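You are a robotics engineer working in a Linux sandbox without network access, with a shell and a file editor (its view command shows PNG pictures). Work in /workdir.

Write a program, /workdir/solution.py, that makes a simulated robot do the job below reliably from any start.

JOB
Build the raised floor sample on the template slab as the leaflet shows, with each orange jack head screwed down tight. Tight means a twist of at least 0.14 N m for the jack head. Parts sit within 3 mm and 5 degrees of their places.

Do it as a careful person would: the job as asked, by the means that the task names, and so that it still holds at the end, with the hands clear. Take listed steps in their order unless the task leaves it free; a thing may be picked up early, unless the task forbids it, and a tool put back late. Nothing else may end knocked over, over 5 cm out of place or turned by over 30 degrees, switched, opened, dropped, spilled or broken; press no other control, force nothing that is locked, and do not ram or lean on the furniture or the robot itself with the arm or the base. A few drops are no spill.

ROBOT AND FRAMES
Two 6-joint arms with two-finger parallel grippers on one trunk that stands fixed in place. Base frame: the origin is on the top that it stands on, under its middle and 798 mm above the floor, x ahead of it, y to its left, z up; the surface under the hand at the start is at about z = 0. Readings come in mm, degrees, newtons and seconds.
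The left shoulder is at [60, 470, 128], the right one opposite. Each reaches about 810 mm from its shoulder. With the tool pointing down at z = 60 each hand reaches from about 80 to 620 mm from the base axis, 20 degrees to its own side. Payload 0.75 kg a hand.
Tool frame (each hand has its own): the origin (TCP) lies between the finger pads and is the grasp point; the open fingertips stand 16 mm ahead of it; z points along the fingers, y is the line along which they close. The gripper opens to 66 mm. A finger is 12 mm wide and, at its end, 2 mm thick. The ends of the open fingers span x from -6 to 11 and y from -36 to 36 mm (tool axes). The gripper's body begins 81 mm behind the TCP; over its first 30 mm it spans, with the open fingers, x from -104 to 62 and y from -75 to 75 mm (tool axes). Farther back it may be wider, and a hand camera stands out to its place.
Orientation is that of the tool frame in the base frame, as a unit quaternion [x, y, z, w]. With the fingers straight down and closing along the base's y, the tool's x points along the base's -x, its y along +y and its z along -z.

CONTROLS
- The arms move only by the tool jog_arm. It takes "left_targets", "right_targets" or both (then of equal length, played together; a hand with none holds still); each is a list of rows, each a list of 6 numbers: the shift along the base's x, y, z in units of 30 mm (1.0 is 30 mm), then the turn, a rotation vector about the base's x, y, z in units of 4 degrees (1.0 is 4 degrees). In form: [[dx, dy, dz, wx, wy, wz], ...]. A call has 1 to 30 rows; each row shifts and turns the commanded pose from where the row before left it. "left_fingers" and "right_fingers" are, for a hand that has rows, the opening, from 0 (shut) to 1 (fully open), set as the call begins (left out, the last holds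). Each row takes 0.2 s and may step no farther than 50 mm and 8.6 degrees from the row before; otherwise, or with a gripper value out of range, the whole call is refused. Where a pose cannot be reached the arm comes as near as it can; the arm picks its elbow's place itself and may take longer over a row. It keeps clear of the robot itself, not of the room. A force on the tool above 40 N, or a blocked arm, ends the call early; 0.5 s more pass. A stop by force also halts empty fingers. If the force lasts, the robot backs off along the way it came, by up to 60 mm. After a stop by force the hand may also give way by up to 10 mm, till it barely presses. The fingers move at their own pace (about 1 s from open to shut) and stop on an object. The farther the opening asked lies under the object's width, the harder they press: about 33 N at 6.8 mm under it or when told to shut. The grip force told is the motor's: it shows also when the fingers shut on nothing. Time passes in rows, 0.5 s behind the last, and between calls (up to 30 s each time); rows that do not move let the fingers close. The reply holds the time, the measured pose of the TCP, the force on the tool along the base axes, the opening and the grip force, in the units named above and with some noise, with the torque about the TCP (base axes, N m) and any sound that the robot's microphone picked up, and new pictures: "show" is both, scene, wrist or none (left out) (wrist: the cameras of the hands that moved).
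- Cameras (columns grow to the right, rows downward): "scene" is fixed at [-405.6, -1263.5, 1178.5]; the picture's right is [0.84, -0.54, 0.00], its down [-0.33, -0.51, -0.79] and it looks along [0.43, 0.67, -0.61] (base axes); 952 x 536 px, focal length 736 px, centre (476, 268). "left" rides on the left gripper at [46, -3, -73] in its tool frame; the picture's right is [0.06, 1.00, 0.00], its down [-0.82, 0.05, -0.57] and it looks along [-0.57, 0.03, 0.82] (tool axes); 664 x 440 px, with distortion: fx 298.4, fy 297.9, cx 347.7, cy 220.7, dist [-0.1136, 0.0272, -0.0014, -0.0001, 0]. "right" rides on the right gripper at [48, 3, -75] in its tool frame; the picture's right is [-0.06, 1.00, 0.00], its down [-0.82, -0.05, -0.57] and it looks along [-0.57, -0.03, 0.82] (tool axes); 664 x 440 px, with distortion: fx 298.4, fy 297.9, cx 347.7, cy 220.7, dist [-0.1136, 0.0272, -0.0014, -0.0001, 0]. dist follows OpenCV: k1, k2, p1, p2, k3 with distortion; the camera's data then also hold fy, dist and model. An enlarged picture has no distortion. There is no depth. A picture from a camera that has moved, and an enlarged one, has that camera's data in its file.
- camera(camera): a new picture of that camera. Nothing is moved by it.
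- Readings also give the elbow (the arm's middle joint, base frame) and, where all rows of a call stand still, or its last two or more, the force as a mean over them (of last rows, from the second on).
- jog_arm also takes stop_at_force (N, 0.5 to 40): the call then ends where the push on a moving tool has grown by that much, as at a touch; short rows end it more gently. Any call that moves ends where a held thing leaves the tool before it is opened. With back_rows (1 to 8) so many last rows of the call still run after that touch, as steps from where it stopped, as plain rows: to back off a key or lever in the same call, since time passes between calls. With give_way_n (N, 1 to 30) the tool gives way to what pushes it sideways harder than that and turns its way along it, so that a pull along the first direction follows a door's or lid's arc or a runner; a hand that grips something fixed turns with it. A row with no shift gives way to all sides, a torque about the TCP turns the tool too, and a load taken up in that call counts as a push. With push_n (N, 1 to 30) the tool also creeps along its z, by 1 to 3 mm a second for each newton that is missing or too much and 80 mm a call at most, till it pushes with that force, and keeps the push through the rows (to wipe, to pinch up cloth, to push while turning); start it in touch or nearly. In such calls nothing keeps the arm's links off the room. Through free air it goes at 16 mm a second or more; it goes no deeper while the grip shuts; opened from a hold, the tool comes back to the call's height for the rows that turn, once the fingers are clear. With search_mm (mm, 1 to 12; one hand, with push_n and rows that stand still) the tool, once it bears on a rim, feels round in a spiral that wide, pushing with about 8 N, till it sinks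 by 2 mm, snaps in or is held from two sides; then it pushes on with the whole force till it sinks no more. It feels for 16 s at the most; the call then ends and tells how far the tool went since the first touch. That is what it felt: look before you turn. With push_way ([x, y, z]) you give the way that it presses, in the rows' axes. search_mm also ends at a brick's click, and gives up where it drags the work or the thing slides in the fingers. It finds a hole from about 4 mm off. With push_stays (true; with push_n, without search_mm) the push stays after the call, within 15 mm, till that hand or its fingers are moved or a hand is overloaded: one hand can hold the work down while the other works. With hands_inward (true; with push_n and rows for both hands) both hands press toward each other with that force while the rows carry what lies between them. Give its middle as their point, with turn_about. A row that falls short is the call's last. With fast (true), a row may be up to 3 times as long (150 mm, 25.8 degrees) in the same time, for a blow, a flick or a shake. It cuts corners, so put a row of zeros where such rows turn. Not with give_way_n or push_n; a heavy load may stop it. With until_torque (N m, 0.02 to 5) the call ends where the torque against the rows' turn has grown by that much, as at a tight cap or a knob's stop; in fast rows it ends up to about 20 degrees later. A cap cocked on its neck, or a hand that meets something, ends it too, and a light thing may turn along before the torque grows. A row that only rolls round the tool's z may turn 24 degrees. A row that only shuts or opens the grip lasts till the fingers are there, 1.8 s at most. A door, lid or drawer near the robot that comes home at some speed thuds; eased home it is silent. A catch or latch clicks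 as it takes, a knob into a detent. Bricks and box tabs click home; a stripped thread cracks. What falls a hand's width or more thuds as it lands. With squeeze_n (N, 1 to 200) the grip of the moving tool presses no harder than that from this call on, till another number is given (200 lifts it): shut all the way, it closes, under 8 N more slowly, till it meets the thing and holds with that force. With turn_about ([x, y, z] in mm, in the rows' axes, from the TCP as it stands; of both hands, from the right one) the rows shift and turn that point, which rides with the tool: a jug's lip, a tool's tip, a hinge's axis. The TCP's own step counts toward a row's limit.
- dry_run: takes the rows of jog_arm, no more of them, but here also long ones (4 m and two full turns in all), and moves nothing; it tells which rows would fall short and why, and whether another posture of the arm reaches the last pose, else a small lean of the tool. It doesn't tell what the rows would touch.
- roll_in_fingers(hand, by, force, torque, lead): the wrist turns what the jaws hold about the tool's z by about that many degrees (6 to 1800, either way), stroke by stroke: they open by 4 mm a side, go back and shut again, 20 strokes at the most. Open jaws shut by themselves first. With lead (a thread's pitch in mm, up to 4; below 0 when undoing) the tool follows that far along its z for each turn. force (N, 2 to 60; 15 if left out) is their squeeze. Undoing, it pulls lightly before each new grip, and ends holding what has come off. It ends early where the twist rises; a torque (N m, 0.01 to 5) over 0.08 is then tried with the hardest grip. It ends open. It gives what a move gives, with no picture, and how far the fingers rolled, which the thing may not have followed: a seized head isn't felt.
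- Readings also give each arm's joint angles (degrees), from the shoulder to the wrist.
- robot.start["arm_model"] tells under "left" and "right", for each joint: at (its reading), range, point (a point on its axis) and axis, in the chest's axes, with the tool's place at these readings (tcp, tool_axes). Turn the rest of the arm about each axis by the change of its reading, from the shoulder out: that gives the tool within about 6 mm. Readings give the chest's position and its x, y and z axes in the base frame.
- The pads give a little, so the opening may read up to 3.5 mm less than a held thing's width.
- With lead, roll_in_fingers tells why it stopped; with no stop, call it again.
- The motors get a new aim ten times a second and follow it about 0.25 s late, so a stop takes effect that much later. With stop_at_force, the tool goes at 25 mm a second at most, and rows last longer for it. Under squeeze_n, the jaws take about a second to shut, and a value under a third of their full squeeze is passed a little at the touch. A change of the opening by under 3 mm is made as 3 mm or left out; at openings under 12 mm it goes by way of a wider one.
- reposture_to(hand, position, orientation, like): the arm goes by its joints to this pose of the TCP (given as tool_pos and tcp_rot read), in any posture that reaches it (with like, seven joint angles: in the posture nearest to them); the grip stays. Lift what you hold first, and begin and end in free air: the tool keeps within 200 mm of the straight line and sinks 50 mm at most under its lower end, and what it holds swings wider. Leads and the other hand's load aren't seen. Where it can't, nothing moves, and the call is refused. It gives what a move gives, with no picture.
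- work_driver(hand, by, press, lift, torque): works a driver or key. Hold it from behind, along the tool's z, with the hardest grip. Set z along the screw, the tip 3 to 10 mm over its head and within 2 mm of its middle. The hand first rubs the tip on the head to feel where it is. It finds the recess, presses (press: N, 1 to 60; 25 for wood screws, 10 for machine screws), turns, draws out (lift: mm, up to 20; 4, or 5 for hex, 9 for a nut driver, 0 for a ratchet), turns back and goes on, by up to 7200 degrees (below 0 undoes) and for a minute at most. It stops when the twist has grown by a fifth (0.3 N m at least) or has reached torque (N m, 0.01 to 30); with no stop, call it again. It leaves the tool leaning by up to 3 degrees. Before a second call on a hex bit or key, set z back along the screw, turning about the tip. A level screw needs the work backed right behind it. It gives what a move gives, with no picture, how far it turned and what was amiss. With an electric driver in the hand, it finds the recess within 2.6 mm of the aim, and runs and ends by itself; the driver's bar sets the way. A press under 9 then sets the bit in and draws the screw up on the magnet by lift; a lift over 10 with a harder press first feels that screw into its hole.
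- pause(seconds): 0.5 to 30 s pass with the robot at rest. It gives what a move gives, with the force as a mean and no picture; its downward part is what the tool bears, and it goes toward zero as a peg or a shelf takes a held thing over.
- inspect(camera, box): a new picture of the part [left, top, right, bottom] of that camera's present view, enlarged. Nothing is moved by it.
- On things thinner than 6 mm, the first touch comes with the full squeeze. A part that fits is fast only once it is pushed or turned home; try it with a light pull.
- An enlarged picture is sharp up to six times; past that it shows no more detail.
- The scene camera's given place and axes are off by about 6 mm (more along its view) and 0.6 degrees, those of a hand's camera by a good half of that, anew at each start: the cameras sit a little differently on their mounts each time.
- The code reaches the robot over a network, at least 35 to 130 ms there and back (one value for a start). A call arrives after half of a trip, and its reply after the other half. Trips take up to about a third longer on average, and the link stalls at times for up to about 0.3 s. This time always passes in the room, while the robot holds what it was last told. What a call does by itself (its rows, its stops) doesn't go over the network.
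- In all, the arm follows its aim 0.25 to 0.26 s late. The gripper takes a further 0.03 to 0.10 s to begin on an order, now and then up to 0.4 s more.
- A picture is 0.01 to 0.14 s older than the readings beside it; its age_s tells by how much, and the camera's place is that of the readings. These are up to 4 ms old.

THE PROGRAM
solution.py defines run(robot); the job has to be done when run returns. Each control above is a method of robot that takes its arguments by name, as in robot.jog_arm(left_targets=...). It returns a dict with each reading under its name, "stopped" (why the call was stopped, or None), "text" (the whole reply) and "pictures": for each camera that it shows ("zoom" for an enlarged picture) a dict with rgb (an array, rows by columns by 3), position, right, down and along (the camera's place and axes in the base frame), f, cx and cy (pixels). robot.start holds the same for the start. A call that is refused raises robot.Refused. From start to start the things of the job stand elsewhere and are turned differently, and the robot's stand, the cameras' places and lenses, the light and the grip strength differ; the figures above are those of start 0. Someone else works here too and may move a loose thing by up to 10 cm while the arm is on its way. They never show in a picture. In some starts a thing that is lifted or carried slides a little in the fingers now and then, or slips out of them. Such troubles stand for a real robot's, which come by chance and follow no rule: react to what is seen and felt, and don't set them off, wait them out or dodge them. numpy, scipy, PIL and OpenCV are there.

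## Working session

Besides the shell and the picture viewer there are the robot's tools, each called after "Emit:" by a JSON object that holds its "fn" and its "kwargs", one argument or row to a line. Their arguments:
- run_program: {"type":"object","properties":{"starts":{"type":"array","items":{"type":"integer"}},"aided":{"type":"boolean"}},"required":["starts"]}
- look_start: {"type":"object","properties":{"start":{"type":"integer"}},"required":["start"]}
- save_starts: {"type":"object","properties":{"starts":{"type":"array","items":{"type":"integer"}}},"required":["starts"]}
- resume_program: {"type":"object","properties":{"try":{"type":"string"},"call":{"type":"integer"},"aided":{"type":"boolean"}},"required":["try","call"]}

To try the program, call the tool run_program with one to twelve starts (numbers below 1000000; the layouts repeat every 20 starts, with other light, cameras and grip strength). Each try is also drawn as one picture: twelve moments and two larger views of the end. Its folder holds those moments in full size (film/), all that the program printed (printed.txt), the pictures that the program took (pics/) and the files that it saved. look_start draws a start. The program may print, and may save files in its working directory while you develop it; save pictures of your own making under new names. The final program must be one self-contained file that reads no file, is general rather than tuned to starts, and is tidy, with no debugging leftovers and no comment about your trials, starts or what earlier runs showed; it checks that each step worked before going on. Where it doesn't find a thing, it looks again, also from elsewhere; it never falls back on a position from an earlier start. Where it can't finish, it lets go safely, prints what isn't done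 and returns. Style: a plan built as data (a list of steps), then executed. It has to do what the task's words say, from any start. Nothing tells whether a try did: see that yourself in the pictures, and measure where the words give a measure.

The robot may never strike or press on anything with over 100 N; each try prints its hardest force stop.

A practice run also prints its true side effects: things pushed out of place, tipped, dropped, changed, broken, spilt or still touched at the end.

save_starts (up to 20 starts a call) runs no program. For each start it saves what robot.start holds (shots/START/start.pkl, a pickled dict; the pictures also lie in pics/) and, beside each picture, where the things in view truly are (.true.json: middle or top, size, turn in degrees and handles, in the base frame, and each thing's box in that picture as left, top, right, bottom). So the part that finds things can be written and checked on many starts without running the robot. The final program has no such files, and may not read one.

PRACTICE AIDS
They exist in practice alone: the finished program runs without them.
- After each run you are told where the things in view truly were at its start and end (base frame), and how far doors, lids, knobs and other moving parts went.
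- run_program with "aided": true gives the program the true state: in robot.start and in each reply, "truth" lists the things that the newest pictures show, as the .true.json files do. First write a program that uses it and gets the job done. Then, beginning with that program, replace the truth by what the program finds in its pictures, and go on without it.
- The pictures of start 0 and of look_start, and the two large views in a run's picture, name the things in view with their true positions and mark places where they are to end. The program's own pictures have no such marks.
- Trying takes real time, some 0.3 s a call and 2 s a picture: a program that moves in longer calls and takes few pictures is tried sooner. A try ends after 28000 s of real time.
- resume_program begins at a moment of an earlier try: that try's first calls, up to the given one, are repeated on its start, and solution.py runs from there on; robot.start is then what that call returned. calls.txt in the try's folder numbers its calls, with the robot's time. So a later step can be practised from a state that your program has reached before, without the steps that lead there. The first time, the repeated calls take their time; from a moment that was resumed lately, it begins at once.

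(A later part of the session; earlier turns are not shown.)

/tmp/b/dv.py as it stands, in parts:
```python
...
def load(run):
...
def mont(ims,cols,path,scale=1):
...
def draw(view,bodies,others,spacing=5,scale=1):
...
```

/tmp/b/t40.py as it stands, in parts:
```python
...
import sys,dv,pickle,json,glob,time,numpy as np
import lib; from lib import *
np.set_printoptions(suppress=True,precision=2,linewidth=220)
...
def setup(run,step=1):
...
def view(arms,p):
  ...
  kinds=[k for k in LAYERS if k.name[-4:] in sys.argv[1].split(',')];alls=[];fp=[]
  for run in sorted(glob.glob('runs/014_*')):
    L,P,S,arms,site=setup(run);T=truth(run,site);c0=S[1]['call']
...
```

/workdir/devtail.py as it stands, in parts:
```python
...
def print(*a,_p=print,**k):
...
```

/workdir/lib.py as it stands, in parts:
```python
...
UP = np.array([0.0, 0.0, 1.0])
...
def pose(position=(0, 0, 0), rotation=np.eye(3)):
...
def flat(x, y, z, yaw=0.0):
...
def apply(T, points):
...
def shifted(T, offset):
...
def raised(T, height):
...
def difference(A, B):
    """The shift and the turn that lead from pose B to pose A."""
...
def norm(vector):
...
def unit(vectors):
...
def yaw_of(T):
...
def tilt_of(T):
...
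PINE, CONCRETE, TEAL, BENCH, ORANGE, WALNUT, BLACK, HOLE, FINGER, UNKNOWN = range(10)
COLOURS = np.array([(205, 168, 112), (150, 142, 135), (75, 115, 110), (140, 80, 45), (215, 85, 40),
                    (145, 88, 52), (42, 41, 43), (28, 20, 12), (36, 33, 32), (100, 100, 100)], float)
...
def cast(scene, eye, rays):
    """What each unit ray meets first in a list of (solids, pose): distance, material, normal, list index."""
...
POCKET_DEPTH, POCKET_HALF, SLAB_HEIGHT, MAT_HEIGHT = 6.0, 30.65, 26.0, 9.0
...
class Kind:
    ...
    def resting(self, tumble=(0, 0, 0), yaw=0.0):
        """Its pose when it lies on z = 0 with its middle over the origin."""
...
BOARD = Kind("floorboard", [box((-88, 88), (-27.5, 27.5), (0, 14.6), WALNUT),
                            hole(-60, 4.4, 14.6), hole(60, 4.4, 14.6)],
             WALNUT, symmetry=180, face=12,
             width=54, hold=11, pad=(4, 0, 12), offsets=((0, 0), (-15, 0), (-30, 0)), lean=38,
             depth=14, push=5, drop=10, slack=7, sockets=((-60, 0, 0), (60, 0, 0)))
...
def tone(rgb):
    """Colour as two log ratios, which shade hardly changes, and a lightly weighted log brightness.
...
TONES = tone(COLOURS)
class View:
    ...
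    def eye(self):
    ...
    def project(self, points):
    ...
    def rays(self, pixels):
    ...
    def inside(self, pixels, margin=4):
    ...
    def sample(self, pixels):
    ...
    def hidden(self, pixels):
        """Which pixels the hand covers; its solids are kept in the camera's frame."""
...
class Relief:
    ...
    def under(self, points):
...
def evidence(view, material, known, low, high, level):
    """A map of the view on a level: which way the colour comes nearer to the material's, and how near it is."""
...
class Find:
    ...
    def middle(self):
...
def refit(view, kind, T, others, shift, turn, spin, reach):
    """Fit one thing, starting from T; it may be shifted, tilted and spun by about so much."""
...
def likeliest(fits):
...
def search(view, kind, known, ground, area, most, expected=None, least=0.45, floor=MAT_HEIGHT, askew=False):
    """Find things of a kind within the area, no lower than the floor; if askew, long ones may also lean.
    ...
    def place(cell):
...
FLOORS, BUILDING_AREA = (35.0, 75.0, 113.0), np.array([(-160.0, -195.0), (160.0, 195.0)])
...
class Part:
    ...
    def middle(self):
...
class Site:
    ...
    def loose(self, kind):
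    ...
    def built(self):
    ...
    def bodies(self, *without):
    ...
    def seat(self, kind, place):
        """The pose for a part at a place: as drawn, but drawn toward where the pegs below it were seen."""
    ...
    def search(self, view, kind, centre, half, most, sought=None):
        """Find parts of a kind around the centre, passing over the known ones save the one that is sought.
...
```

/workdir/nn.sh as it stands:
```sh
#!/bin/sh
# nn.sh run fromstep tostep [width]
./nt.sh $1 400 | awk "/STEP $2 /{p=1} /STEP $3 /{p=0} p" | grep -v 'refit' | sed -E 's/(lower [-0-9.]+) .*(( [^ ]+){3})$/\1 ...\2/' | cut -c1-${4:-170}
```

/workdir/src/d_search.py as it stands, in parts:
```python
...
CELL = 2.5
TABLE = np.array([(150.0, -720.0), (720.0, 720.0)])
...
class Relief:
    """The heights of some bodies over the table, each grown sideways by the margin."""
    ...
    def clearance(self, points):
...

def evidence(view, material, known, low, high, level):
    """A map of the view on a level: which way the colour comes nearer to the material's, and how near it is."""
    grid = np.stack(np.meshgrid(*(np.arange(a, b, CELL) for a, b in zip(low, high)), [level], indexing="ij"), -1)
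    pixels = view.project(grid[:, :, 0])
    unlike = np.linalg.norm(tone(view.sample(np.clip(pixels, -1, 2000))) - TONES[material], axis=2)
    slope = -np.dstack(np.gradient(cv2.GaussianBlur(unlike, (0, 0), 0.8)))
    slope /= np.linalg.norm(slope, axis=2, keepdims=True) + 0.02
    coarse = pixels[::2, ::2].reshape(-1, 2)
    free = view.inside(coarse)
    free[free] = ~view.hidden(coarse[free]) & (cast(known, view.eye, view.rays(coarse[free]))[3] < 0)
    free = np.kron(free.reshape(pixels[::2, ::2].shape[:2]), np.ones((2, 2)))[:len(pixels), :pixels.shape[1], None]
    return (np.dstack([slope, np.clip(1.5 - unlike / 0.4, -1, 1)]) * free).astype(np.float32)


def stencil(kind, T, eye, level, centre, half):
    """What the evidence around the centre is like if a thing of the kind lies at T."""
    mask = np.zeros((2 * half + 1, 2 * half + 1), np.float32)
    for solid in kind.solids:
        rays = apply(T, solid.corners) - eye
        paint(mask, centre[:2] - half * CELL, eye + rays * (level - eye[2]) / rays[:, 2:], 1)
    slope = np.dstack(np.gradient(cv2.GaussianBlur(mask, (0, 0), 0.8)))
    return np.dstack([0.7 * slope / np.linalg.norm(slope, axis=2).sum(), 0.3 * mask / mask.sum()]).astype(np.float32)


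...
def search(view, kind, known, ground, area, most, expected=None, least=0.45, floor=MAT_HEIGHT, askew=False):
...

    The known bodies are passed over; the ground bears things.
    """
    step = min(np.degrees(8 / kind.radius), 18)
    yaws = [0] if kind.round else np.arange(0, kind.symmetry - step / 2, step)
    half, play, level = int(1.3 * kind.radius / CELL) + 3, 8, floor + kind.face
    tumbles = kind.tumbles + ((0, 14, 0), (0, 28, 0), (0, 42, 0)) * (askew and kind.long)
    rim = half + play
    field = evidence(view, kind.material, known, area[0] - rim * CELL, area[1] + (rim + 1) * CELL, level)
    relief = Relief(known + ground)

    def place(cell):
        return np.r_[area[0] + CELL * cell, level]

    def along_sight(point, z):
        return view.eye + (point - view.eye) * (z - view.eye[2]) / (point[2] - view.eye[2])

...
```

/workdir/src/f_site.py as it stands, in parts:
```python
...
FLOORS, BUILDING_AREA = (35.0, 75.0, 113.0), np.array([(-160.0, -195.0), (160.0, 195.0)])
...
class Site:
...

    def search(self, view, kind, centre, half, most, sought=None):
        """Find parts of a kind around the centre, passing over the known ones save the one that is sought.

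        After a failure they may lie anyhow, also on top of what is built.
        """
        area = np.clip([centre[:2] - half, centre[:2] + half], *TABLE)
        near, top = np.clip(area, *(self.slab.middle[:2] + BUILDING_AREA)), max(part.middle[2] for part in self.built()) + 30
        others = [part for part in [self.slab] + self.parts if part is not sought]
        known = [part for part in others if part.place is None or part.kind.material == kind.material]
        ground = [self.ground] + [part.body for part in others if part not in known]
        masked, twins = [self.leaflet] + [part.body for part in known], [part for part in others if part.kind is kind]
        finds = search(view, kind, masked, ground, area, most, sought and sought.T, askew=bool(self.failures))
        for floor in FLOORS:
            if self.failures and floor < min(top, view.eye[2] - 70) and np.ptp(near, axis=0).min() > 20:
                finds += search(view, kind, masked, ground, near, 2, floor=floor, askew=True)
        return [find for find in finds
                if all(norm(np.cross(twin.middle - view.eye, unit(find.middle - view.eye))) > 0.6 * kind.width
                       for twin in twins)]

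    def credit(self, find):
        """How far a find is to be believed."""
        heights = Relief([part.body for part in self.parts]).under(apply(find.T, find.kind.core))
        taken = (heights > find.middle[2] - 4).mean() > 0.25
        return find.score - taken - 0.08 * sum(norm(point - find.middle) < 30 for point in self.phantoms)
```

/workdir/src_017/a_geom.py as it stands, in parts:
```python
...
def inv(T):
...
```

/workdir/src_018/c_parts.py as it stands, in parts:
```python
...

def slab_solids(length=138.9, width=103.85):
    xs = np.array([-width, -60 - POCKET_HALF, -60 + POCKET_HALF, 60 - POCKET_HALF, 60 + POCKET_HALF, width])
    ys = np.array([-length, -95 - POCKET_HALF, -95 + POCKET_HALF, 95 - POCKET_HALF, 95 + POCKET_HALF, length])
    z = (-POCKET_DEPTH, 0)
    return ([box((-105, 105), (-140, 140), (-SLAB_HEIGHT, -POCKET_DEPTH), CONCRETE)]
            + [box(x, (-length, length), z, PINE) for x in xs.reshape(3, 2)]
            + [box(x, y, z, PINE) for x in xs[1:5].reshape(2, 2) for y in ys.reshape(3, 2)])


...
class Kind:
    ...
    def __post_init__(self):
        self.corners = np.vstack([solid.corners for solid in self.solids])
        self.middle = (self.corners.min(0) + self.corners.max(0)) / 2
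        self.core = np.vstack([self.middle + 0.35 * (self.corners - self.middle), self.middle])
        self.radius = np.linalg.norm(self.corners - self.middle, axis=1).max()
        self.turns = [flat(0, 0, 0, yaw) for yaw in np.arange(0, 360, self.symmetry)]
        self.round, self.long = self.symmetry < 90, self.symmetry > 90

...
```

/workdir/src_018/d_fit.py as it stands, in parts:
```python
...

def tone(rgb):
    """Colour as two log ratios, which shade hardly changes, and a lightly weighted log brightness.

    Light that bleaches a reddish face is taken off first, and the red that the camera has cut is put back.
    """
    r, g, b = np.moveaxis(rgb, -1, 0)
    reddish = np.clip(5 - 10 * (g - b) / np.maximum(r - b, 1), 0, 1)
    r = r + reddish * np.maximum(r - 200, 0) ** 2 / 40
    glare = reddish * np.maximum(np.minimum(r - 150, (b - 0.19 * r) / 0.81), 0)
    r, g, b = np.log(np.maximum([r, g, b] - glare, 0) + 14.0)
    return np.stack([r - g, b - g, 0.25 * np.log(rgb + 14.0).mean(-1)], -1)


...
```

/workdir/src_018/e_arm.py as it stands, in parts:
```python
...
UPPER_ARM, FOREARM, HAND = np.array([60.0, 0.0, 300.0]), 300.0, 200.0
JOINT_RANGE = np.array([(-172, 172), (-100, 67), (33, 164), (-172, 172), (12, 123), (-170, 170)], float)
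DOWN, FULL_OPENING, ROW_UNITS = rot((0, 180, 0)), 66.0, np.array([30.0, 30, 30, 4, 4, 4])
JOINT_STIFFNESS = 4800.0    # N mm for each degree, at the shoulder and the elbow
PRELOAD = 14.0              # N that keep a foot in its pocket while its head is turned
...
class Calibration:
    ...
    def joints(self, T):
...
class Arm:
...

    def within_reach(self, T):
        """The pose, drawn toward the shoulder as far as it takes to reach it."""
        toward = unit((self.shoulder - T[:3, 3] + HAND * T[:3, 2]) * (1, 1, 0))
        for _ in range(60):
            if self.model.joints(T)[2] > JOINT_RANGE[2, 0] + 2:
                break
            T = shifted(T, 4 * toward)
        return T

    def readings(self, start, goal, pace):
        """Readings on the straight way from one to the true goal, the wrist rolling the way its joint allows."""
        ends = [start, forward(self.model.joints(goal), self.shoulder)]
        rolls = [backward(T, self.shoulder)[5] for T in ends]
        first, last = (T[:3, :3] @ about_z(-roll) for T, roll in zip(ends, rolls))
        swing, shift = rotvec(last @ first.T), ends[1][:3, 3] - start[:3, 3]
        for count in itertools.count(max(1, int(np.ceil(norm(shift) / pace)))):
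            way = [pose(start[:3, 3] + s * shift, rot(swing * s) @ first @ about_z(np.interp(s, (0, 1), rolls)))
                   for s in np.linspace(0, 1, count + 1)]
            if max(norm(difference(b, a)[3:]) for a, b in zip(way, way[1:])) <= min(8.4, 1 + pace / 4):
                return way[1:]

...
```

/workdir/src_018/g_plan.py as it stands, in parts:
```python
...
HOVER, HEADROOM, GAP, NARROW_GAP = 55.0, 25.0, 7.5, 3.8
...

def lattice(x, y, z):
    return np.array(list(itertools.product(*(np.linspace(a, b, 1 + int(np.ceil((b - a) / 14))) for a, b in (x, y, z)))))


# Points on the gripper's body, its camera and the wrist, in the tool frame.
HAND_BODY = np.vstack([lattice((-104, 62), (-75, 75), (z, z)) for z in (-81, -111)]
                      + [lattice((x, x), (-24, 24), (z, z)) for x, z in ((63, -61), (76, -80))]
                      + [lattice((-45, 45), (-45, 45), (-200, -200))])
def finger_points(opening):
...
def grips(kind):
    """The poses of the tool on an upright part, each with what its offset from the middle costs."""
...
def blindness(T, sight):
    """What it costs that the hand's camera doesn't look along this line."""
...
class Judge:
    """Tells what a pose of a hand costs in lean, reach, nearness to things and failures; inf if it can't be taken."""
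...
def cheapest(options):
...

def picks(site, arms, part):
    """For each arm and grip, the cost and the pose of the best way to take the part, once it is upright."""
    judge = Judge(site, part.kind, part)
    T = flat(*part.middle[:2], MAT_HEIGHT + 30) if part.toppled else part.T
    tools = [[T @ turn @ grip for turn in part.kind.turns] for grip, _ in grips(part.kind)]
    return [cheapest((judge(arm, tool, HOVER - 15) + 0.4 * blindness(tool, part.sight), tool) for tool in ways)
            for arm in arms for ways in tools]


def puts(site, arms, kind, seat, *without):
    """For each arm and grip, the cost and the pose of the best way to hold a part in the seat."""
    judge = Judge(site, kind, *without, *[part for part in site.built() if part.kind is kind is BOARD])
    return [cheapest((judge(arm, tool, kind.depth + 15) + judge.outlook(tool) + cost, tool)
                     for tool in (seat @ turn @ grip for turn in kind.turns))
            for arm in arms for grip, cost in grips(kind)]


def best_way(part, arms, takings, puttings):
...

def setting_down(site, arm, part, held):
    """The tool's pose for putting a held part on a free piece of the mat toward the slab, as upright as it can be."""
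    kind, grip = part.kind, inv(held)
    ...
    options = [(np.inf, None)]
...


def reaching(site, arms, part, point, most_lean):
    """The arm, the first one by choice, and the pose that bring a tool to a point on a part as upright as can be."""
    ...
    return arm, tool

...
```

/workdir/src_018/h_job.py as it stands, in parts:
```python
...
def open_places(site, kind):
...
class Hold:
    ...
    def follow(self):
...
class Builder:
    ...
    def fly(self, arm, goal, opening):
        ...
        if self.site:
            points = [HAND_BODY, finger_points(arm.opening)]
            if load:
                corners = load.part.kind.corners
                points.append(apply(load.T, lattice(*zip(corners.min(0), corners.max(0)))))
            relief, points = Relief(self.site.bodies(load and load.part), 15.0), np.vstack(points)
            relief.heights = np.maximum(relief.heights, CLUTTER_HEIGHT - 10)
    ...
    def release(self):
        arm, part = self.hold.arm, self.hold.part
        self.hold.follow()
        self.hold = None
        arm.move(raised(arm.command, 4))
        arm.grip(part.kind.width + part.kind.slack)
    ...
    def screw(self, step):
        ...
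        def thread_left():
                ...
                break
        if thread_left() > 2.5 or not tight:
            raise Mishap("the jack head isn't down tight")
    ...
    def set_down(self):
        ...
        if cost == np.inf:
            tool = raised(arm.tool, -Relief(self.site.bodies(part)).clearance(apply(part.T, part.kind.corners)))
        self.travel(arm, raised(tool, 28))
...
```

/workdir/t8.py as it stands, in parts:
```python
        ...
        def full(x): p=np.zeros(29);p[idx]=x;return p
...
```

```bash
cd /workdir && cat > t62.py <<'E'
import sys;from t40 import *
L,P,S,arms,site=setup('runs/018_start73',15);site.failures=[np.eye(4)]
k=BOARD;lo=site.loose(k);site.parts.remove(lo[0]);ims=[]
print(site.slab.T[:3,3],[ (p.kind.name,p.middle.round()) for p in site.parts])
for n in (662,684,682):
    p=[p for p in P if p['n']==n][0];v=view(arms,p)
    e=evidence(v,WALNUT,[site.leaflet,lo[1].body],np.array([150,-400.]),np.array([650,150.]),125)
    ims+=[np.uint8(np.clip(np.dstack([e[...,0]*127+127,e[...,1]*127+127,e[...,0]*0+127]),0,255)),np.uint8(np.dstack([e[...,2]*127+127]*3))]
    T,s=likeliest(refit(v,k,flat(401+dx,-64+dy,113.6,yaw),site.bodies(),5,3,8,9) for yaw in range(0,60,10) for dx in (-10,10) for dy in (-10,10));print(n,s,apply(T,k.middle),tilt_of(T),yaw_of(T),v.eye)
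    ims.append(cv2.resize(dv.draw(v,[(k.solids,T)],site.bodies()),None,fx=.5,fy=.5))
    for pt in ((0,0,14.6),(0,-45,0)):
        px=v.project(apply(T,pt));c=v.sample(px[None,None])[0,0];print(c,tone(c),TONES[WALNUT],TONES[PINE])
dv.mont(ims,3,'v_a.png',1.3)
E
python3 t62.py
```

```text
[ 342.33 -130.45   35.  ] [('jack head', array([ 281., -226.,   78.])), ('jack head', array([ 402., -226.,   77.])), ('jack head', array([402., -35.,  78.])), ('jack foot', array([282., -35.,  49.])), ('jack foot', array([402., -35.,  49.])), ('jack foot', array([ 281., -225.,   47.])), ('batten', array([ 403., -131.,  106.])), ('jack foot', array([ 402., -225.,   48.])), ('batten', array([ 283., -130.,  106.])), ('jack head', array([282., -34.,  78.])), ('floorboard', array([ 528., -241.,   17.]))]
662 0.6343260864521937 [402.83 -70.86 125.8 ] 9.559690889071334 30.543653537859996 [ 278.73 -181.02  349.87]
[167.84 127.8  115.86] [ 0.28 -0.1   1.25] [ 0.44 -0.44  1.16] [ 0.19 -0.37  1.29]
[ 83.02 112.3  120.21] [-0.26  0.06  1.19] [ 0.44 -0.44  1.16] [ 0.19 -0.37  1.29]
684 0.7440533590138186 [401.32 -69.66 128.64] 10.078897435829752 30.555391302202537 [320.5  184.48 409.64]
[183.17 116.61  73.95] [ 0.52 -0.58  1.22] [ 0.44 -0.44  1.16] [ 0.19 -0.37  1.29]
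[ 84.65 106.11 101.72] [-0.2  -0.04  1.18] [ 0.44 -0.44  1.16] [ 0.19 -0.37  1.29]
682 0.7254058372731029 [401.77 -71.04 128.05] 11.526300821207165 29.820612084957066 [384.96 323.65 409.92]
[169.81 107.52  66.71] [ 0.48 -0.51  1.2 ] [ 0.44 -0.44  1.16] [ 0.19 -0.37  1.29]
[162.06 120.85  81.41] [ 0.27 -0.35  1.22] [ 0.44 -0.44  1.16] [ 0.19 -0.37  1.29]
```

View /workdir/v_a.png

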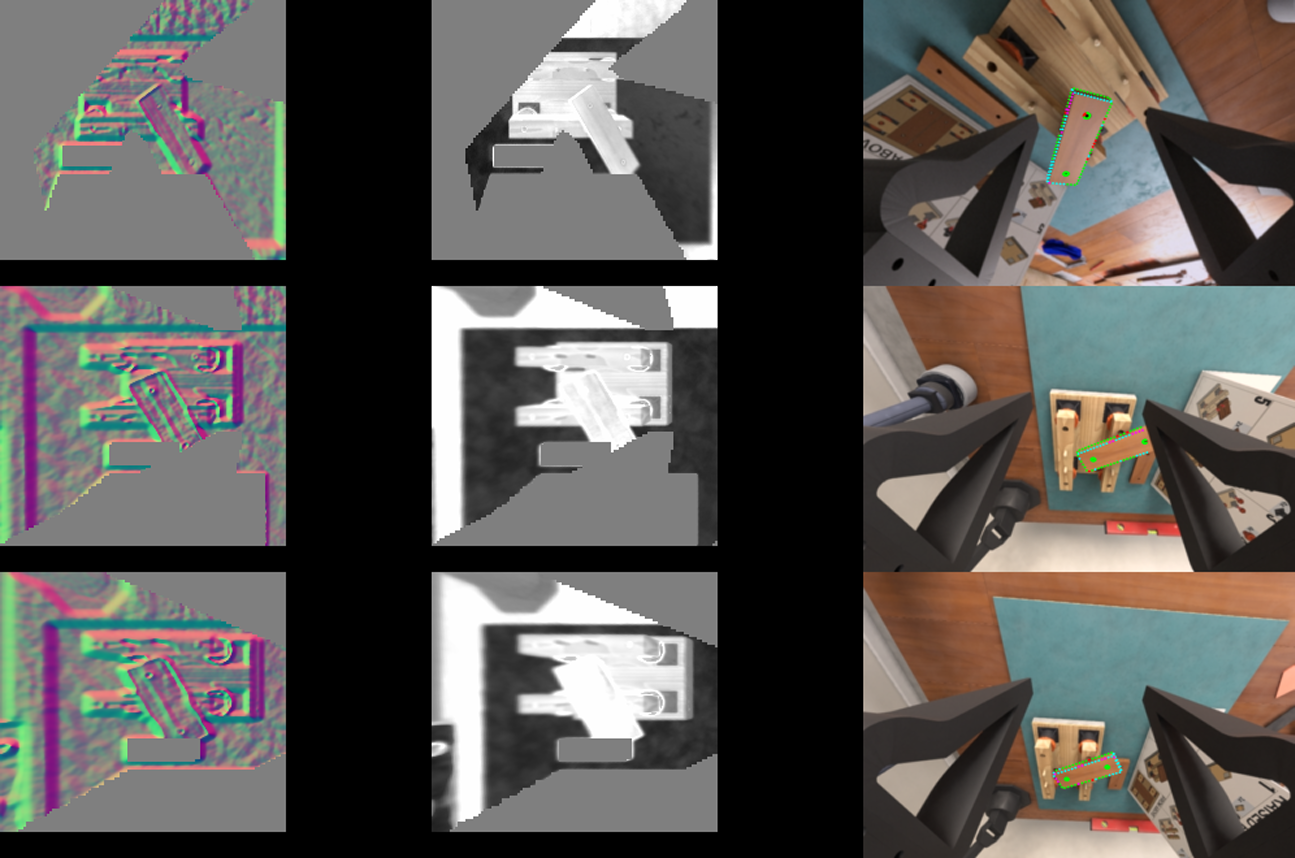

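```bash
cd /workdir && python3 - <<'E'
def sub(f,a,b,n=1):
    s=open(f).read();assert s.count(a)>=1,(f,a);open(f,'w').write(s.replace(a,b) if n==0 else s.replace(a,b,n))
f='src/d_search.py'
s=open(f).read()
a=s.index('def evidence');b=s.index('def stencil')
s=s[:a]+'''def evidence(view, material, known, ground, low, high, level):
    """A map of the view on a level: which way the colour comes nearer to the material's, and how near it is.

    It is blank where a known body is seen, and has no slope along the edges that the ground accounts for.
    """
    grid = np.stack(np.meshgrid(*(np.arange(a, b, CELL) for a, b in zip(low, high)), [level], indexing="ij"), -1)
    pixels = view.project(grid[:, :, 0])
    unlike = np.linalg.norm(tone(view.sample(np.clip(pixels, -1, 2000))) - TONES[material], axis=2)
    slope = -np.dstack(np.gradient(cv2.GaussianBlur(unlike, (0, 0), 0.8)))
    slope /= np.linalg.norm(slope, axis=2, keepdims=True) + 0.02
    coarse = pixels[::2, ::2]
    free, behind = view.inside(coarse), np.full(coarse.shape[:2], UNKNOWN)
    _, behind[free], _, owner = cast(known + ground, view.eye, view.rays(coarse[free]))
    free[free] = ~view.hidden(coarse[free]) & ~np.isin(owner, range(len(known)))
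    plain = ndimage.maximum_filter(behind, 3) == ndimage.minimum_filter(behind, 3)
    masks = np.kron(np.dstack([free & plain, free & plain, free]), np.ones((2, 2, 1)))[:len(pixels), :pixels.shape[1]]
    return (np.dstack([slope, np.clip(1.5 - unlike / 0.4, -1, 1)]) * masks).astype(np.float32)


'''+s[b:]
s=s.replace("evidence(view, kind.material, known, area[0]","evidence(view, kind.material, known, ground, area[0]")
open(f,'w').write(s)
E
./build.sh;python3 t61.py 018_start73 15 board 660 707 1 & 
cd /workdir; sed -i "s/runs\/014_\*/runs\/018_*/" t40.py; cat src_018/*.py > lib18.py; sed 's/^import lib; from lib import/import lib18 as lib; from lib18 import/' t40.py > t40old.py; (OMP_NUM_THREADS=1 python3 t40.py foot,head,tten,oard > t40_new.txt; tail -1 t40_new.txt); wait
```

```text
[array([530.36, -21.15,  15.74]), array([ 527.81, -240.99,   16.63])]
662 8.5s 0.72(0.74) [ 528. -241.   17.] t0 y89 | 0.70(0.77) [ 517. -234.   32.] t3 y89
664 9.4s 
667 3.8s 0.76(0.73) [ 528. -242.   16.] t0 y89 | 0.68(0.64) [ 523. -250.   29.] t3 y89 | 0.47(0.48) [ 501. -282.  122.] t29 y82
669 7.4s 
671 3.5s 
673 6.3s 0.56(0.59) [ 527. -241.   16.] t0 y90
676 6.2s 
678 5.9s 
680 3.3s 
682 8.4s 0.45(0.41) [426. -22. 160.] t28 y-21
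684 10.2s 0.59(0.53) [ 518. -234.   37.] t10 y-85 | 0.57(0.56) [ 516. -212.   41.] t3 y91
686 8.4s 
688 4.9s 
690 3.5s 
692 7.7s 
694 3.5s 
697 8.2s 
699 9.6s 0.59(0.59) [ 528. -242.   15.] t0 y90 | 0.55(0.55) [ 507. -246.   40.] t3 y91 | 0.47(0.46) [ 424. -245.  139.] t41 y-33
701 6.9s 0.64(0.68) [ 529. -240.   16.] t0 y90 | 0.61(0.68) [ 508. -244.   40.] t4 y91
703 4.4s 0.64(0.80) [ 526. -243.   16.] t0 y90
705 6.3s 
707 3.2s 
mean [0.77 0.72 0.57] min [0.57 0.   0.  ] fp 41
```

```bash
cd /workdir && cat > t62.py <<'E'
import sys;from t40 import *
L,P,S,arms,site=setup('runs/018_start73',15);site.failures=[np.eye(4)]
k=BOARD;lo=site.loose(k);site.parts.remove(lo[0]);ims=[]
known=[site.leaflet,lo[1].body];ground=[site.ground]+[p.body for p in site.built()]
for n in (662,664,684,682,699):
    p=[p for p in P if p['n']==n][0];v=view(arms,p)
    e=evidence(v,WALNUT,known,ground,np.array([150,-400.]),np.array([650,150.]),125)
    ims+=[np.uint8(np.clip(np.dstack([e[...,0]*127+127,e[...,1]*127+127,e[...,0]*0+127]),0,255))]
    fs=search(v,k,known,ground,site.slab.middle[:2]+BUILDING_AREA,3,least=.2,floor=113,askew=True)
    print(n,' | '.join('%.2f(%.2f) %s t%d y%d'%(f.likeness,f.support,f.middle.round(),tilt_of(f.T),yaw_of(f.T)) for f in fs))
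dv.mont(ims,3,'v_a.png',2)
E
python3 t62.py & OMP_NUM_THREADS=1 python3 t40old.py foot,head,tten,oard > t40_old.txt; tail -1 t40_old.txt; wait
```

```text
662 0.45(0.65) [403. -71. 126.] t10 y30 | 0.33(0.43) [ 353. -157.  118.] t1 y90 | 0.36(0.05) [175. -35. 141.] t15 y104
664 0.37(0.29) [ 337. -101.  111.] t1 y30 | 0.33(0.27) [237.  36. 162.] t27 y-102 | 0.31(0.16) [ 231. -174.  140.] t12 y179
684 0.38(0.37) [375. -66. 144.] t11 y-99 | 0.38(0.28) [ 199. -143.  120.] t1 y89 | 0.41(0.23) [ 192. -333.  120.] t2 y77
682 0.47(0.72) [403. -81. 121.] t12 y27 | 0.60(0.52) [ 274. -299.  144.] t13 y-35 | 0.39(0.57) [ 470. -301.  143.] t15 y-37
699 0.37(0.39) [ 352. -170.  116.] t2 y90 | 0.34(0.26) [ 253. -166.  161.] t28 y91
mean [0.78 0.73 0.58] min [0.58 0.   0.  ] fp 44
```

View /workdir/v_a.png

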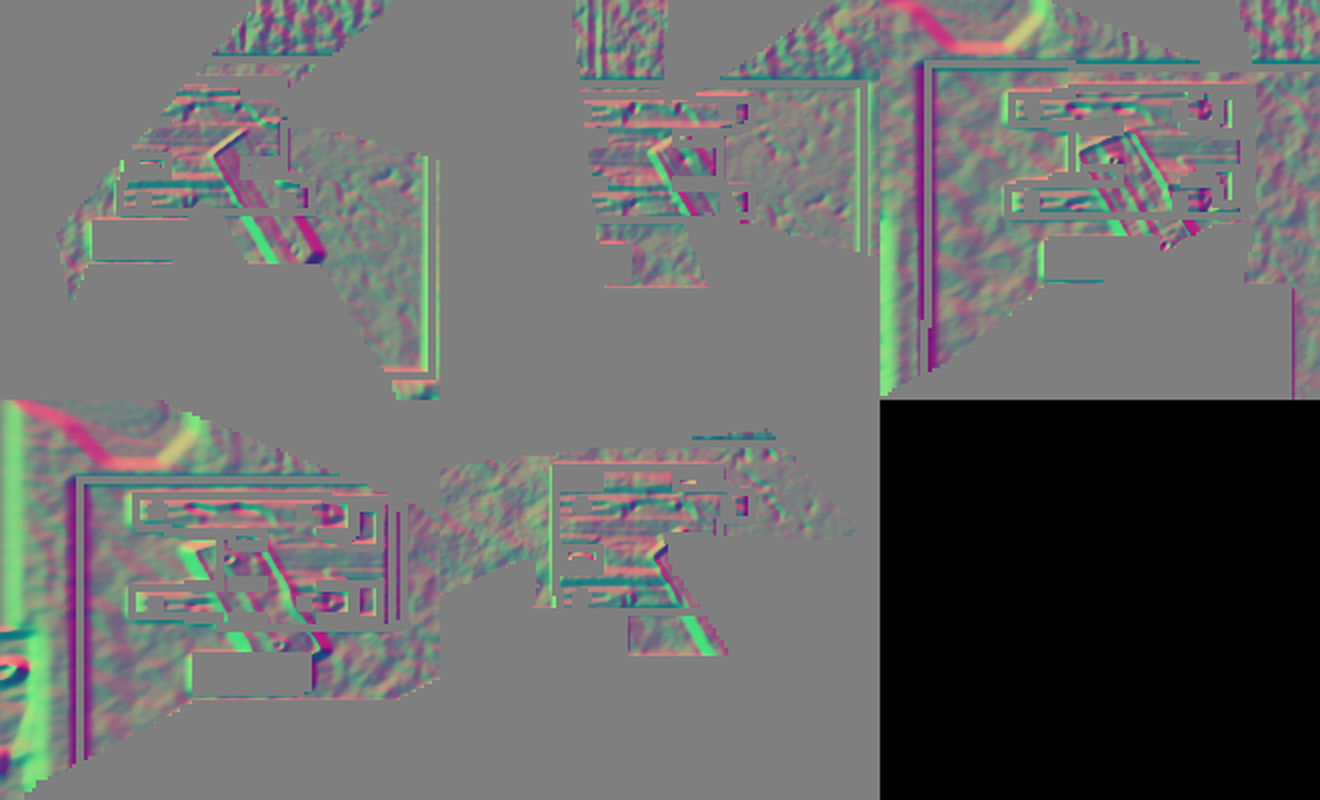

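```bash
cd /workdir && python3 - <<'E'
def sub(f,a,b,n=1):
    s=open(f).read();assert s.count(a)>=1,(f,a);open(f,'w').write(s.replace(a,b) if n==0 else s.replace(a,b,n))
f='src/d_fit.py'
sub(f,'''def tone(rgb):''','''def redness(rgb):
    """Of a warm colour, 1 if it is reddish and 0 if it is yellowish; neither shade nor glare changes it."""
    r, g, b = np.moveaxis(rgb, -1, 0)
    return np.clip(5 - 10 * (g - b) / np.maximum(r - b, 1), 0, 1)


def tone(rgb):''')
sub(f,'''    r, g, b = np.moveaxis(rgb, -1, 0)
    reddish = np.clip(5 - 10 * (g - b) / np.maximum(r - b, 1), 0, 1)
''','''    (r, g, b), reddish = np.moveaxis(rgb, -1, 0), redness(rgb)
''')
f='src/d_search.py'
sub(f,'''    unlike = np.linalg.norm(tone(view.sample(np.clip(pixels, -1, 2000))) - TONES[material], axis=2)
''','''    rgb = view.sample(np.clip(pixels, -1, 2000))
    warm = np.clip((rgb[..., 0] - rgb[..., 2]) / 30, 0, 1) * (material != BLACK)
    unlike = (np.linalg.norm(tone(rgb) - TONES[material], axis=2)
              + 0.25 * warm * np.abs(redness(rgb) - redness(COLOURS[material])))
''')
E
./build.sh; python3 t62.py & OMP_NUM_THREADS=1 python3 t40.py foot,head,tten,oard > t40_new2.txt; tail -1 t40_new2.txt; wait; paste -d'\n' t40_old.txt t40_new2.txt | grep -v foot | cut -c1-110 | head -72
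```

```text
662 0.54(0.65) [403. -71. 126.] t10 y30 | 0.25(0.23) [ 367. -160.  129.] t0 y109 | 0.36(0.05) [175. -35. 141.] t15 y104
664 0.34(0.63) [401. -68. 119.] t8 y29 | 0.33(0.27) [237.  36. 162.] t27 y-102 | 0.38(0.15) [ 209. -168.  163.] t29 y166
684 0.41(0.75) [402. -69. 129.] t10 y30 | 0.39(0.27) [ 208. -241.  157.] t29 y97 | 0.38(0.28) [ 199. -143.  120.] t1 y89
682 0.53(0.72) [402. -78. 123.] t12 y28 | 0.59(0.51) [ 273. -301.  143.] t13 y-32 | 0.38(0.57) [ 470. -301.  143.] t15 y-37
699 0.30(0.39) [384. -79. 142.] t14 y32 | 0.29(0.39) [ 321. -168.  166.] t23 y75 | 0.20(0.28) [ 253. -168.  128.] t1 y91
mean [0.77 0.72 0.57] min [0.57 0.   0.  ] fp 10
60 head 82 78 72B | 71 67 63T | 79 67  0B | 80 73 72  false []
60 head 75 74 67B | 67 64 62T | 79 67  0B | 81 73 71  false [0.5]
60 tten 70 69 63  | 72 70 63  false []
60 tten 70 68 61  | 71 69 62  false []
60 oard 68 55  0  | 70 55  0  false [0.53, 0.56]
60 oard 67 55  0  | 70 51  0  false []
63 head 84 84 83  | 70 66 64T | 86 82 81  | 83 80 79  false [0.5]
63 head 84 84 83  | 69 61 49T | 86 82 78  | 83 80 80  false [0.5]
63 tten 68 66 64  | 75 75 66  false []
63 tten 68 64 58  | 75 71 63  false []
63 oard 77 70 61  | 74 66  0  false [0.57]
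63 oard 77 70 58  | 71 65  0  false []
67 head 83 82 81  | 87 80 80  | 85 82 78  | 84 80 78  false []
67 head 81 81 78  | 86 80 80  | 85 82 78  | 81 76 75  false []
67 tten 70 70 69  | 75 74 71  false []
67 tten 61 56  0  | 75 71 69  false []
67 oard 78 72 59  | 62 61  0  false [0.55, 0.56]
67 oard 78 72 57  | 61 61  0  false []
71 head 81 80 78  | 84 81 79  | 86 83 83  | 84 82 77  false [0.51]
71 head 78 77 75  | 80 78 76  | 86 84 83  | 80 79 74  false [0.51]
71 tten 75 72 71  | 79 76 71  false [0.51]
71 tten 74 72 65  | 79 71 70  false []
71 oard 77 67  0  | 68 63  0  false [0.58, 0.55]
71 oard 76 66  0  | 67 61  0  false []
73 head 81 80 80  | 83 79 78  | 74 71 71B | 83 80 76  false [0.55]
73 head 81 80 80  | 83 79 78  | 69 69 67B | 80 77 73  false [0.55]
73 tten 75 73 68  | 77 73 69  false []
73 tten 72 72  0  | 77 71 68  false []
73 oard 74 59  0  | 80  0  0  false [0.62, 0.51]
73 oard 73 59  0  | 79  0  0  false []
75 head 83 71  0B | 85 81 78  | 86 82 82  | 82 80 80  false []
75 head 83 72  0B | 81 77 74  | 86 82 82  | 80 80 76  false []
75 tten 75 72 71  | 77 71 68  false [0.52]
75 tten 73 70 63  | 78 67 66  false []
75 oard 82 69  0  | 66 64  0  false [0.59, 0.66]
75 oard 82 70  0  | 66 63  0  false []
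76 head 58 56  0B | 84 83 76  | 82 78 77  | 87 80 78  false []
76 head 57 52  0B | 84 83 76  | 82 78 76  | 87 79 78  false [0.52]
76 tten 77 73 72  | 71 69 67  false []
76 tten 73 63 58  | 71 67 66  false []
76 oard 82 66 60  | 81 67  0  false [0.51, 0.62]
76 oard 81 65 59  | 78 64  0  false []
79 head 84 82 80  | 83 82 69  | 81 79 77  | 83 81 78  false [0.51]
79 head 84 82 80  | 83 81 69  | 79 74 74  | 80 79 75  false [0.5]
79 tten 77 75 74  | 78 77 70  false [0.55]
79 tten 76 74 68  | 78 72 69  false []
79 oard 82 66 62  | 71 69  0  false [0.5, 0.5, 0.61, 0.63]
79 oard 82 66 61  | 70 68  0  false []
86 head 81 79 75  | 82 74 61  | 82 81 75  | 83 82 75  false []
86 head 81 79 74  | 82 74 61  | 81 81 75  | 81 80 75  false []
86 tten 61  0  0  | 76 74 67  false [0.5]
86 tten 62  0  0  | 76 69 66  false []
86 oard 74 57  0  | 65 62  0  false [0.54, 0.52, 0.52, 0.59]
86 oard 73 58 53  | 63 61  0  false [0.51]
92 head 85 82 82  | 81 79 78  | 84 83 82  | 83 79 61  false [0.5]
92 head 86 82 82  | 81 79 78  | 83 83 78  | 79 76 61  false [0.5]
92 tten 76 74 70  | 79 74 73  false []
92 tten 76 70 67  | 79 72 71  false []
92 oard 76 68 67  | 64 64  0  false [0.53, 0.51, 0.63, 0.62]
92 oard 75 67  0  | 63 62  0  false []
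97 head 82 78 77  | 86 75 64  | 84 83 81  | 84 83 79  false []
97 head 82 78 78  | 85 76 64  | 84 83 81  | 83 79 78  false []
97 tten 71 67  0  | 78 74 67  false [0.58]
97 tten 72 66 66  | 77 70 67  false []
97 oard 69 68  0  | 67  0  0  false [0.56, 0.52, 0.62, 0.59]
97 oard 70 69  0  | 66  0  0  false []
98 head 75 74 71T | 86 79 71  | 84 80 80  | 84 80 69  false [0.52]
98 head 69 68 65T | 86 79 71  | 80 77 77  | 80 75 68  false [0.52]
98 tten 76 73 69  | 78 74 70  false []
98 tten 75 69 67  | 78 71 69  false []
98 oard 68 65 63  | 74 62  0  false [0.56, 0.53, 0.64, 0.61]
98 oard 67 65  0  | 73 62  0  false [0.52]
```

```bash
cd /workdir && cat > ed.py <<'E'
def sub(f,a,b,n=1):
    f='src/'+f;s=open(f).read();assert s.count(a)>=1,(f,a);open(f,'w').write(s.replace(a,b) if n==0 else s.replace(a,b,n))
def between(f,a,b,new):
    f='src/'+f;s=open(f).read();i=s.index(a);j=s.index(b,i) if b else len(s);open(f,'w').write(s[:i]+new+s[j:])
E
python3 - <<'E'
from ed import *
sub('d_search.py','''    warm = np.clip((rgb[..., 0] - rgb[..., 2]) / 30, 0, 1) * (material != BLACK)
    unlike = (np.linalg.norm(tone(rgb) - TONES[material], axis=2)
              + 0.25 * warm * np.abs(redness(rgb) - redness(COLOURS[material])))
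''','''    unlike = np.linalg.norm(tone(rgb) - TONES[material], axis=2)
    if material == WALNUT:      # pine is near it in tone, but yellowish
        unlike += 0.25 * np.clip((rgb[..., 0] - rgb[..., 2]) / 30, 0, 1) * (1 - redness(rgb))
''')
lat='''def lattice(x, y, z):
    return np.array(list(itertools.product(*(np.linspace(a, b, 1 + int(np.ceil((b - a) / 14))) for a, b in (x, y, z)))))


'''
sub('g_plan.py',lat,'')
sub('c_parts.py','def slab_solids',lat+'def slab_solids')
sub('c_parts.py','''        self.radius = np.lin''','''        self.bulk = lattice(*zip(self.corners.min(0), self.corners.max(0)))
        self.radius = np.lin''')
sub('h_job.py','''            points = [HAND_BODY, finger_points(arm.opening)]
            if load:
                corners = load.part.kind.corners
                points.append(apply(load.T, lattice(*zip(corners.min(0), corners.max(0)))))
''','''            points = [HAND_BODY, finger_points(arm.opening)] + ([apply(load.T, load.part.kind.bulk)] if load else [])
''')
between('f_site.py','    def search(self','    def credit','''    def search(self, view, kind, centre, half, most, sought=None):
        """Find parts of a kind around the centre, passing over the known ones save the one that is sought.

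        After a failure they may lie anyhow, also on top of what is built.
        """
        area = np.clip([centre[:2] - half, centre[:2] + half], *TABLE)
        others = [part for part in [self.slab] + self.parts if part is not sought]
        known = [part for part in others if part.place is None or part.kind.material == kind.material]
        ground = [self.ground] + [part.body for part in others if part not in known]
        masked, twins = [self.leaflet] + [part.body for part in known], [part for part in others if part.kind is kind]
        finds = search(view, kind, masked, ground, area, most, sought and sought.T, askew=bool(self.failures))
        area, relief = np.clip(area, *(self.slab.middle[:2] + BUILDING_AREA)), Relief(self.bodies(sought), 5.0)
        top = min(max(part.middle[2] for part in self.built()) + 30, view.eye[2] - 70)
        for floor in FLOORS:
            if self.failures and floor < top and np.ptp(area, axis=0).min() > 20:
                finds += [find for find in search(view, kind, masked, ground, area, 3, None, 0.3, floor, askew=True)
                          if relief.clearance(apply(find.T, kind.bulk)) < 8]
        return [find for find in finds
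                if all(norm(np.cross(twin.middle - view.eye, unit(find.middle - view.eye))) > 0.6 * kind.width
                       for twin in twins)]

''')
E
./build.sh;python3 t61.py 018_start73 15 board 660 707 0 | grep -v 's $' & cd /workdir; OMP_NUM_THREADS=1 python3 t61.py 018_start73 15 board 660 707 1 | grep -v 's $'> o1.txt; wait; cat o1.txt
```

```text
[array([530.36, -21.15,  15.74]), array([ 527.81, -240.99,   16.63])]
662 9.3s 0.61(0.65) [403. -71. 126.] t10 y30 | 0.60(0.65) [403. -71. 126.] t10 y30 | 0.59(0.65) [403. -71. 126.] t10 y30
664 10.8s 0.48(0.62) [401. -68. 119.] t7 y28 | 0.48(0.63) [401. -68. 119.] t8 y29 | 0.48(0.62) [401. -68. 119.] t8 y29
678 7.1s 0.46(0.59) [354. -64. 139.] t41 y-58 | 0.46(0.57) [356. -68. 134.] t41 y-58
682 9.4s 0.63(0.72) [402. -70. 128.] t11 y30 | 0.60(0.67) [402. -66. 131.] t11 y30
684 11.6s 0.58(0.75) [402. -69. 129.] t10 y30 | 0.58(0.75) [402. -69. 129.] t10 y30
697 10.6s 0.61(0.78) [402. -62. 122.] t14 y29 | 0.61(0.78) [402. -62. 122.] t13 y29
[array([530.36, -21.15,  15.74]), array([ 527.81, -240.99,   16.63])]
662 8.6s 0.73(0.77) [ 528. -241.   17.] t0 y89 | 0.52(0.64) [403. -71. 126.] t10 y30 | 0.50(0.64) [403. -71. 126.] t10 y30
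664 10.6s 0.48(0.62) [401. -68. 119.] t7 y28 | 0.48(0.63) [401. -68. 119.] t8 y29 | 0.48(0.62) [401. -68. 119.] t8 y29
667 4.6s 0.76(0.73) [ 528. -242.   16.] t0 y89
673 11.8s 0.56(0.59) [ 527. -241.   16.] t0 y90
678 7.2s 0.46(0.59) [354. -64. 139.] t41 y-58 | 0.46(0.57) [356. -68. 134.] t41 y-58
684 13.0s 0.58(0.58) [ 527. -236.   18.] t0 y89 | 0.57(0.74) [401. -69. 129.] t10 y30 | 0.57(0.74) [401. -69. 129.] t10 y30
697 11.7s 0.59(0.77) [402. -62. 122.] t13 y29 | 0.59(0.77) [403. -61. 121.] t13 y28
699 11.5s 0.60(0.61) [ 527. -242.   16.] t0 y90
701 11.2s 0.64(0.68) [ 529. -240.   16.] t0 y90
703 5.5s 0.62(0.77) [ 526. -241.   15.] t0 y90
```

```bash
cd /workdir && python3 - <<'E'
from ed import *
between('e_arm.py','    def within_reach','    def readings','''    def within_reach(self, T):
        """The pose, drawn down and toward the shoulder as far as it takes for elbow and wrist to reach it."""
        T = raised(T, min(CEILING - T[2, 3], 0))
        toward = unit((self.shoulder - T[:3, 3] + HAND * T[:3, 2]) * (1, 1, 0))
        nearer = (shifted(T, toward * way) for way in range(0, 300, 4))
        return next((T for T in nearer for q in [self.model.joints(T)]
                     if q[2] > JOINT_RANGE[2, 0] + 2 and q[4] < JOINT_RANGE[4, 1]), T)

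''')
sub('e_arm.py','JOINT_STIFFNESS =','CEILING = 335.0             # above this height a hand can hardly point down\nJOINT_STIFFNESS =')
between('g_plan.py','def picks(','def puts(','''def picks(site, arms, part, at=None):
    """For each arm and grip, the cost and the pose of the best way to take the part, if it lay upright at that pose."""
    judge, T = Judge(site, part.kind, part), part.T if at is None else at
    T = flat(*part.middle[:2], MAT_HEIGHT + 30) if tilt_of(T) > 25 else T
    tools = [[T @ turn @ grip for turn in part.kind.turns] for grip, _ in grips(part.kind)]
    return [cheapest((judge(arm, tool, HOVER - 15) + 0.4 * blindness(tool, part.sight), tool) for tool in ways)
            for arm in arms for ways in tools]


''')
between('g_plan.py','def setting_down(','def reaching(','''def setting_down(site, arm, part, held, onward):
    """The tool's pose for putting a held part on a free piece of the mat, as upright as it can be.

    onward tells what it costs to bring the part from there to its place.
    """
    kind, grip = part.kind, inv(held)
    judge, relief = Judge(site, kind, part), Relief(site.bodies(part), 22.0)
    spots = [site.ground[1] @ flat(x, y, -SLAB_HEIGHT, yaw) for x in range(-90, 201, 30)
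             for y in range(-380, 381, 30) for yaw in range(0, 360, 45)]
    spots = [T for T in spots if np.abs(relief.under(apply(T, kind.bulk)) - MAT_HEIGHT).max() < 1]
    lean, hinge = 180 - tilt_of(grip), unit(np.cross(UP, grip[:3, 2]))
    ways = [(kind.resting(hinge * left) @ grip, (left / 20) ** 2 + 20 * (left > kind.steady))
            for left in {max(lean - most, 0) for most in (30, 38, 45, 50)}]
    options = [(*cheapest((judge(arm, tool, 30) + cost + norm(difference(tool, arm.tool)) / 150, tool)
                          for way, cost in ways for tool in [T @ way]), T) for T in spots]
    best = (np.inf, None)
    for cost, tool, T in sorted(options, key=lambda option: option[0]):
        if cost < best[0] - 2:
            best = cheapest([best, (cost + min(onward(T), 60), tool)])
    return best


''')
sub('h_job.py','''        arm, part = self.hold.arm, self.hold.part
        self.hold.follow()
        cost, tool = setting_down(self.site, arm, part, self.hold.T)
''','''        site, arm, part = self.site, self.hold.arm, self.hold.part
        self.hold.follow()
        puttings = puts(site, self.arms, part.kind, site.seat(part.kind, open_places(site, part.kind)[0]), part)
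        cost, tool = setting_down(site, arm, part, self.hold.T,
                                  lambda T: best_way(part, self.arms, picks(site, self.arms, part, T), puttings).cost)
''')
sub('h_job.py','Relief(self.site.bodies(part)).clearance','Relief(site.bodies(part)).clearance')
sub('h_job.py','thread_left() > 2.5','thread_left() > 5')
sub('h_job.py','9, 3000','9, 6000')
E
./build.sh; ./nn.sh 018_start97 15 99 200 | head -50
```

```text
[660 t1001] STEP 15 set floorboard at (0, 28.5)
[660 t1001] way 2.26 right [ 540.1 -261.6 8.1 0.2 79.6] lean 0.21 0.0 yaw -100 0 grip [ 4. 0. 23.] leeway 28.03 37.95
[662 t1008] search floorboard 0.76(0.84) [ 540. -261. 16.] t0 | 0.76(0.84) [ 540. -261. 16.] t0
[666 t1012] down [ 0.2 -0.8 0.4 -0. -0.1 0.1] F 1.5
[669 t1015] held True [-0.2 0.1 0.1 -0.1 -0.5 -0. ] w 54.3
[669 t1015] took 54.3 27.5
[671 t1020] held True [ 0.3 -0.1 -0.3 -0.2 -0.3 0. ] w 54.3
[671 t1020] locate [(0.79, 162)] slab [ 352.2 -125. 35. 0. 0.3] corr [-0.2 0.5 0.1 -0.2 -0.1 0. ]
[690 t1036] lower 0.22 ... -0.1,-0.1,2.7,-0.2:1 -0.2,-0.2,0.7,-0.2:0 0.0,0.0,0.2,-0.3:7
[695 t1040] locate [(0.79, 234)] slab [ 352.1 -125.1 35. 0. 0.4] corr [ 0.1 0.1 -0.1 -0.1 0. -0. ]
[695 t1040] measured True floorboard [ 1.2 29.1 78.3 0.6 -0.2]
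[695 t1040] STEP 16 set floorboard at (0, -28.5)
[695 t1040] way inf right [538.2 -15.3 8.9 0.2 90.3] lean 38.2 38.0 yaw 90 -179 grip [10.5 0. 18. ] leeway -21.49 44.04
[695 t1040] shifting inf right
[695 t1040] refind
[697 t1043] search floorboard 0.81(0.78) [538. -13. 16.] t0 | 0.79(0.75) [539. -12. 15.] t0
[697 t1043] MISHAP no hand can take the floorboard [(0.78, 81), (0.75, 58)]
[698 t1046] way inf right [538.3 -12.8 8.4 0.2 90.6] lean 38.16 38.0 yaw 91 -179 grip [10.5 0. 18. ] leeway -21.49 44.04
[698 t1046] shifting 21.84 left
[701 t1052] search floorboard 0.74(0.74) [537. -13. 16.] t0 | 0.74(0.74) [537. -13. 16.] t0
[705 t1056] down [-2.6 1.6 -3.6 0.3 0.1 -0.3] F 1.1
[708 t1059] held True [-0.9 -0.5 0.8 -0.8 0.4 0.9] w 54.3
[708 t1059] took 54.3 27.7
[708 t1059] set_down
[708 t1059] setting_down 4.55 (array([532. , 36.4, 11. , 1.3, 90.5]), 30.0)
[721 t1071] lower 3.9 ... 0.6,-0.9,7.6,-0.1:2 1.2,-0.6,5.7,-0.1:1 0.8,-0.7,3.9,0.1:5
[724 t1075] way inf right [533. 35.6 9.1 0.9 90.6] lean 37.1 38.0 yaw 90 -179 grip [10.5 0. 18. ] leeway -21.49 44.04
[724 t1075] shifting 3.49 left
[726 t1076] search floorboard 0.75(0.77) [532. 36. 17.] t0 | 0.75(0.77) [532. 36. 17.] t0
[730 t1081] down [-0.1 0.3 -1. -0.3 0. 0.1] F 1.7
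[733 t1084] held True [-0.1 -0.1 -0.2 -0.1 0. 0.1] w 54.3
[733 t1084] took 54.3 27.4
[733 t1084] set_down
[733 t1084] setting_down 4.44 (array([532. , 36.3, 9. , 0. , 90.5]), 25.222439282940684)
[749 t1097] lower 6.24 ... 1.5,-0.4,8.1,-0.1:0 1.2,-0.1,6.3,-0.0:3 1.3,-0.1,6.2,0.1:4
[752 t1100] way inf right [533.3 36. 9.5 0.5 90.5] lean 38.45 38.0 yaw 91 -179 grip [10.5 0. 18. ] leeway -21.49 44.04
[752 t1100] shifting 3.32 left
[754 t1101] search floorboard 0.75(0.76) [532. 36. 17.] t0 | 0.75(0.76) [532. 36. 17.] t0
[759 t1106] down [-1.8 1.1 -1.9 0.4 0.4 -0.2] F 0.6
[762 t1109] held True [ 0.2 -0.2 0.1 0.2 -0. 0.3] w 54.3
[762 t1109] took 54.3 28.3
[762 t1109] set_down
[762 t1109] setting_down 3.17 (array([532. , 36.3, 9. , 0. , 90.5]), 25.22958642380638)
[779 t1122] lower 6.36 ... 0.6,-0.5,8.3,0.0:0 0.2,-0.3,6.6,0.0:1 0.3,-0.3,6.4,0.1:6
[782 t1126] way inf right [532.4 35.9 9.4 0.2 90.5] lean 38.17 38.0 yaw 91 -179 grip [10.5 0. 18. ] leeway -21.49 44.04
[782 t1126] shifting 3.27 left
[784 t1127] search floorboard 0.74(0.75) [532. 36. 17.] t0 | 0.74(0.75) [532. 36. 17.] t0
[788 t1131] down [-0.4 -0.2 0.7 -0.1 -0.1 -0. ] F 1.2
[791 t1134] held True [ 0.3 -0.1 0.3 -0.1 0. 0.1] w 54.3
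[791 t1134] took 54.3 28.3
```

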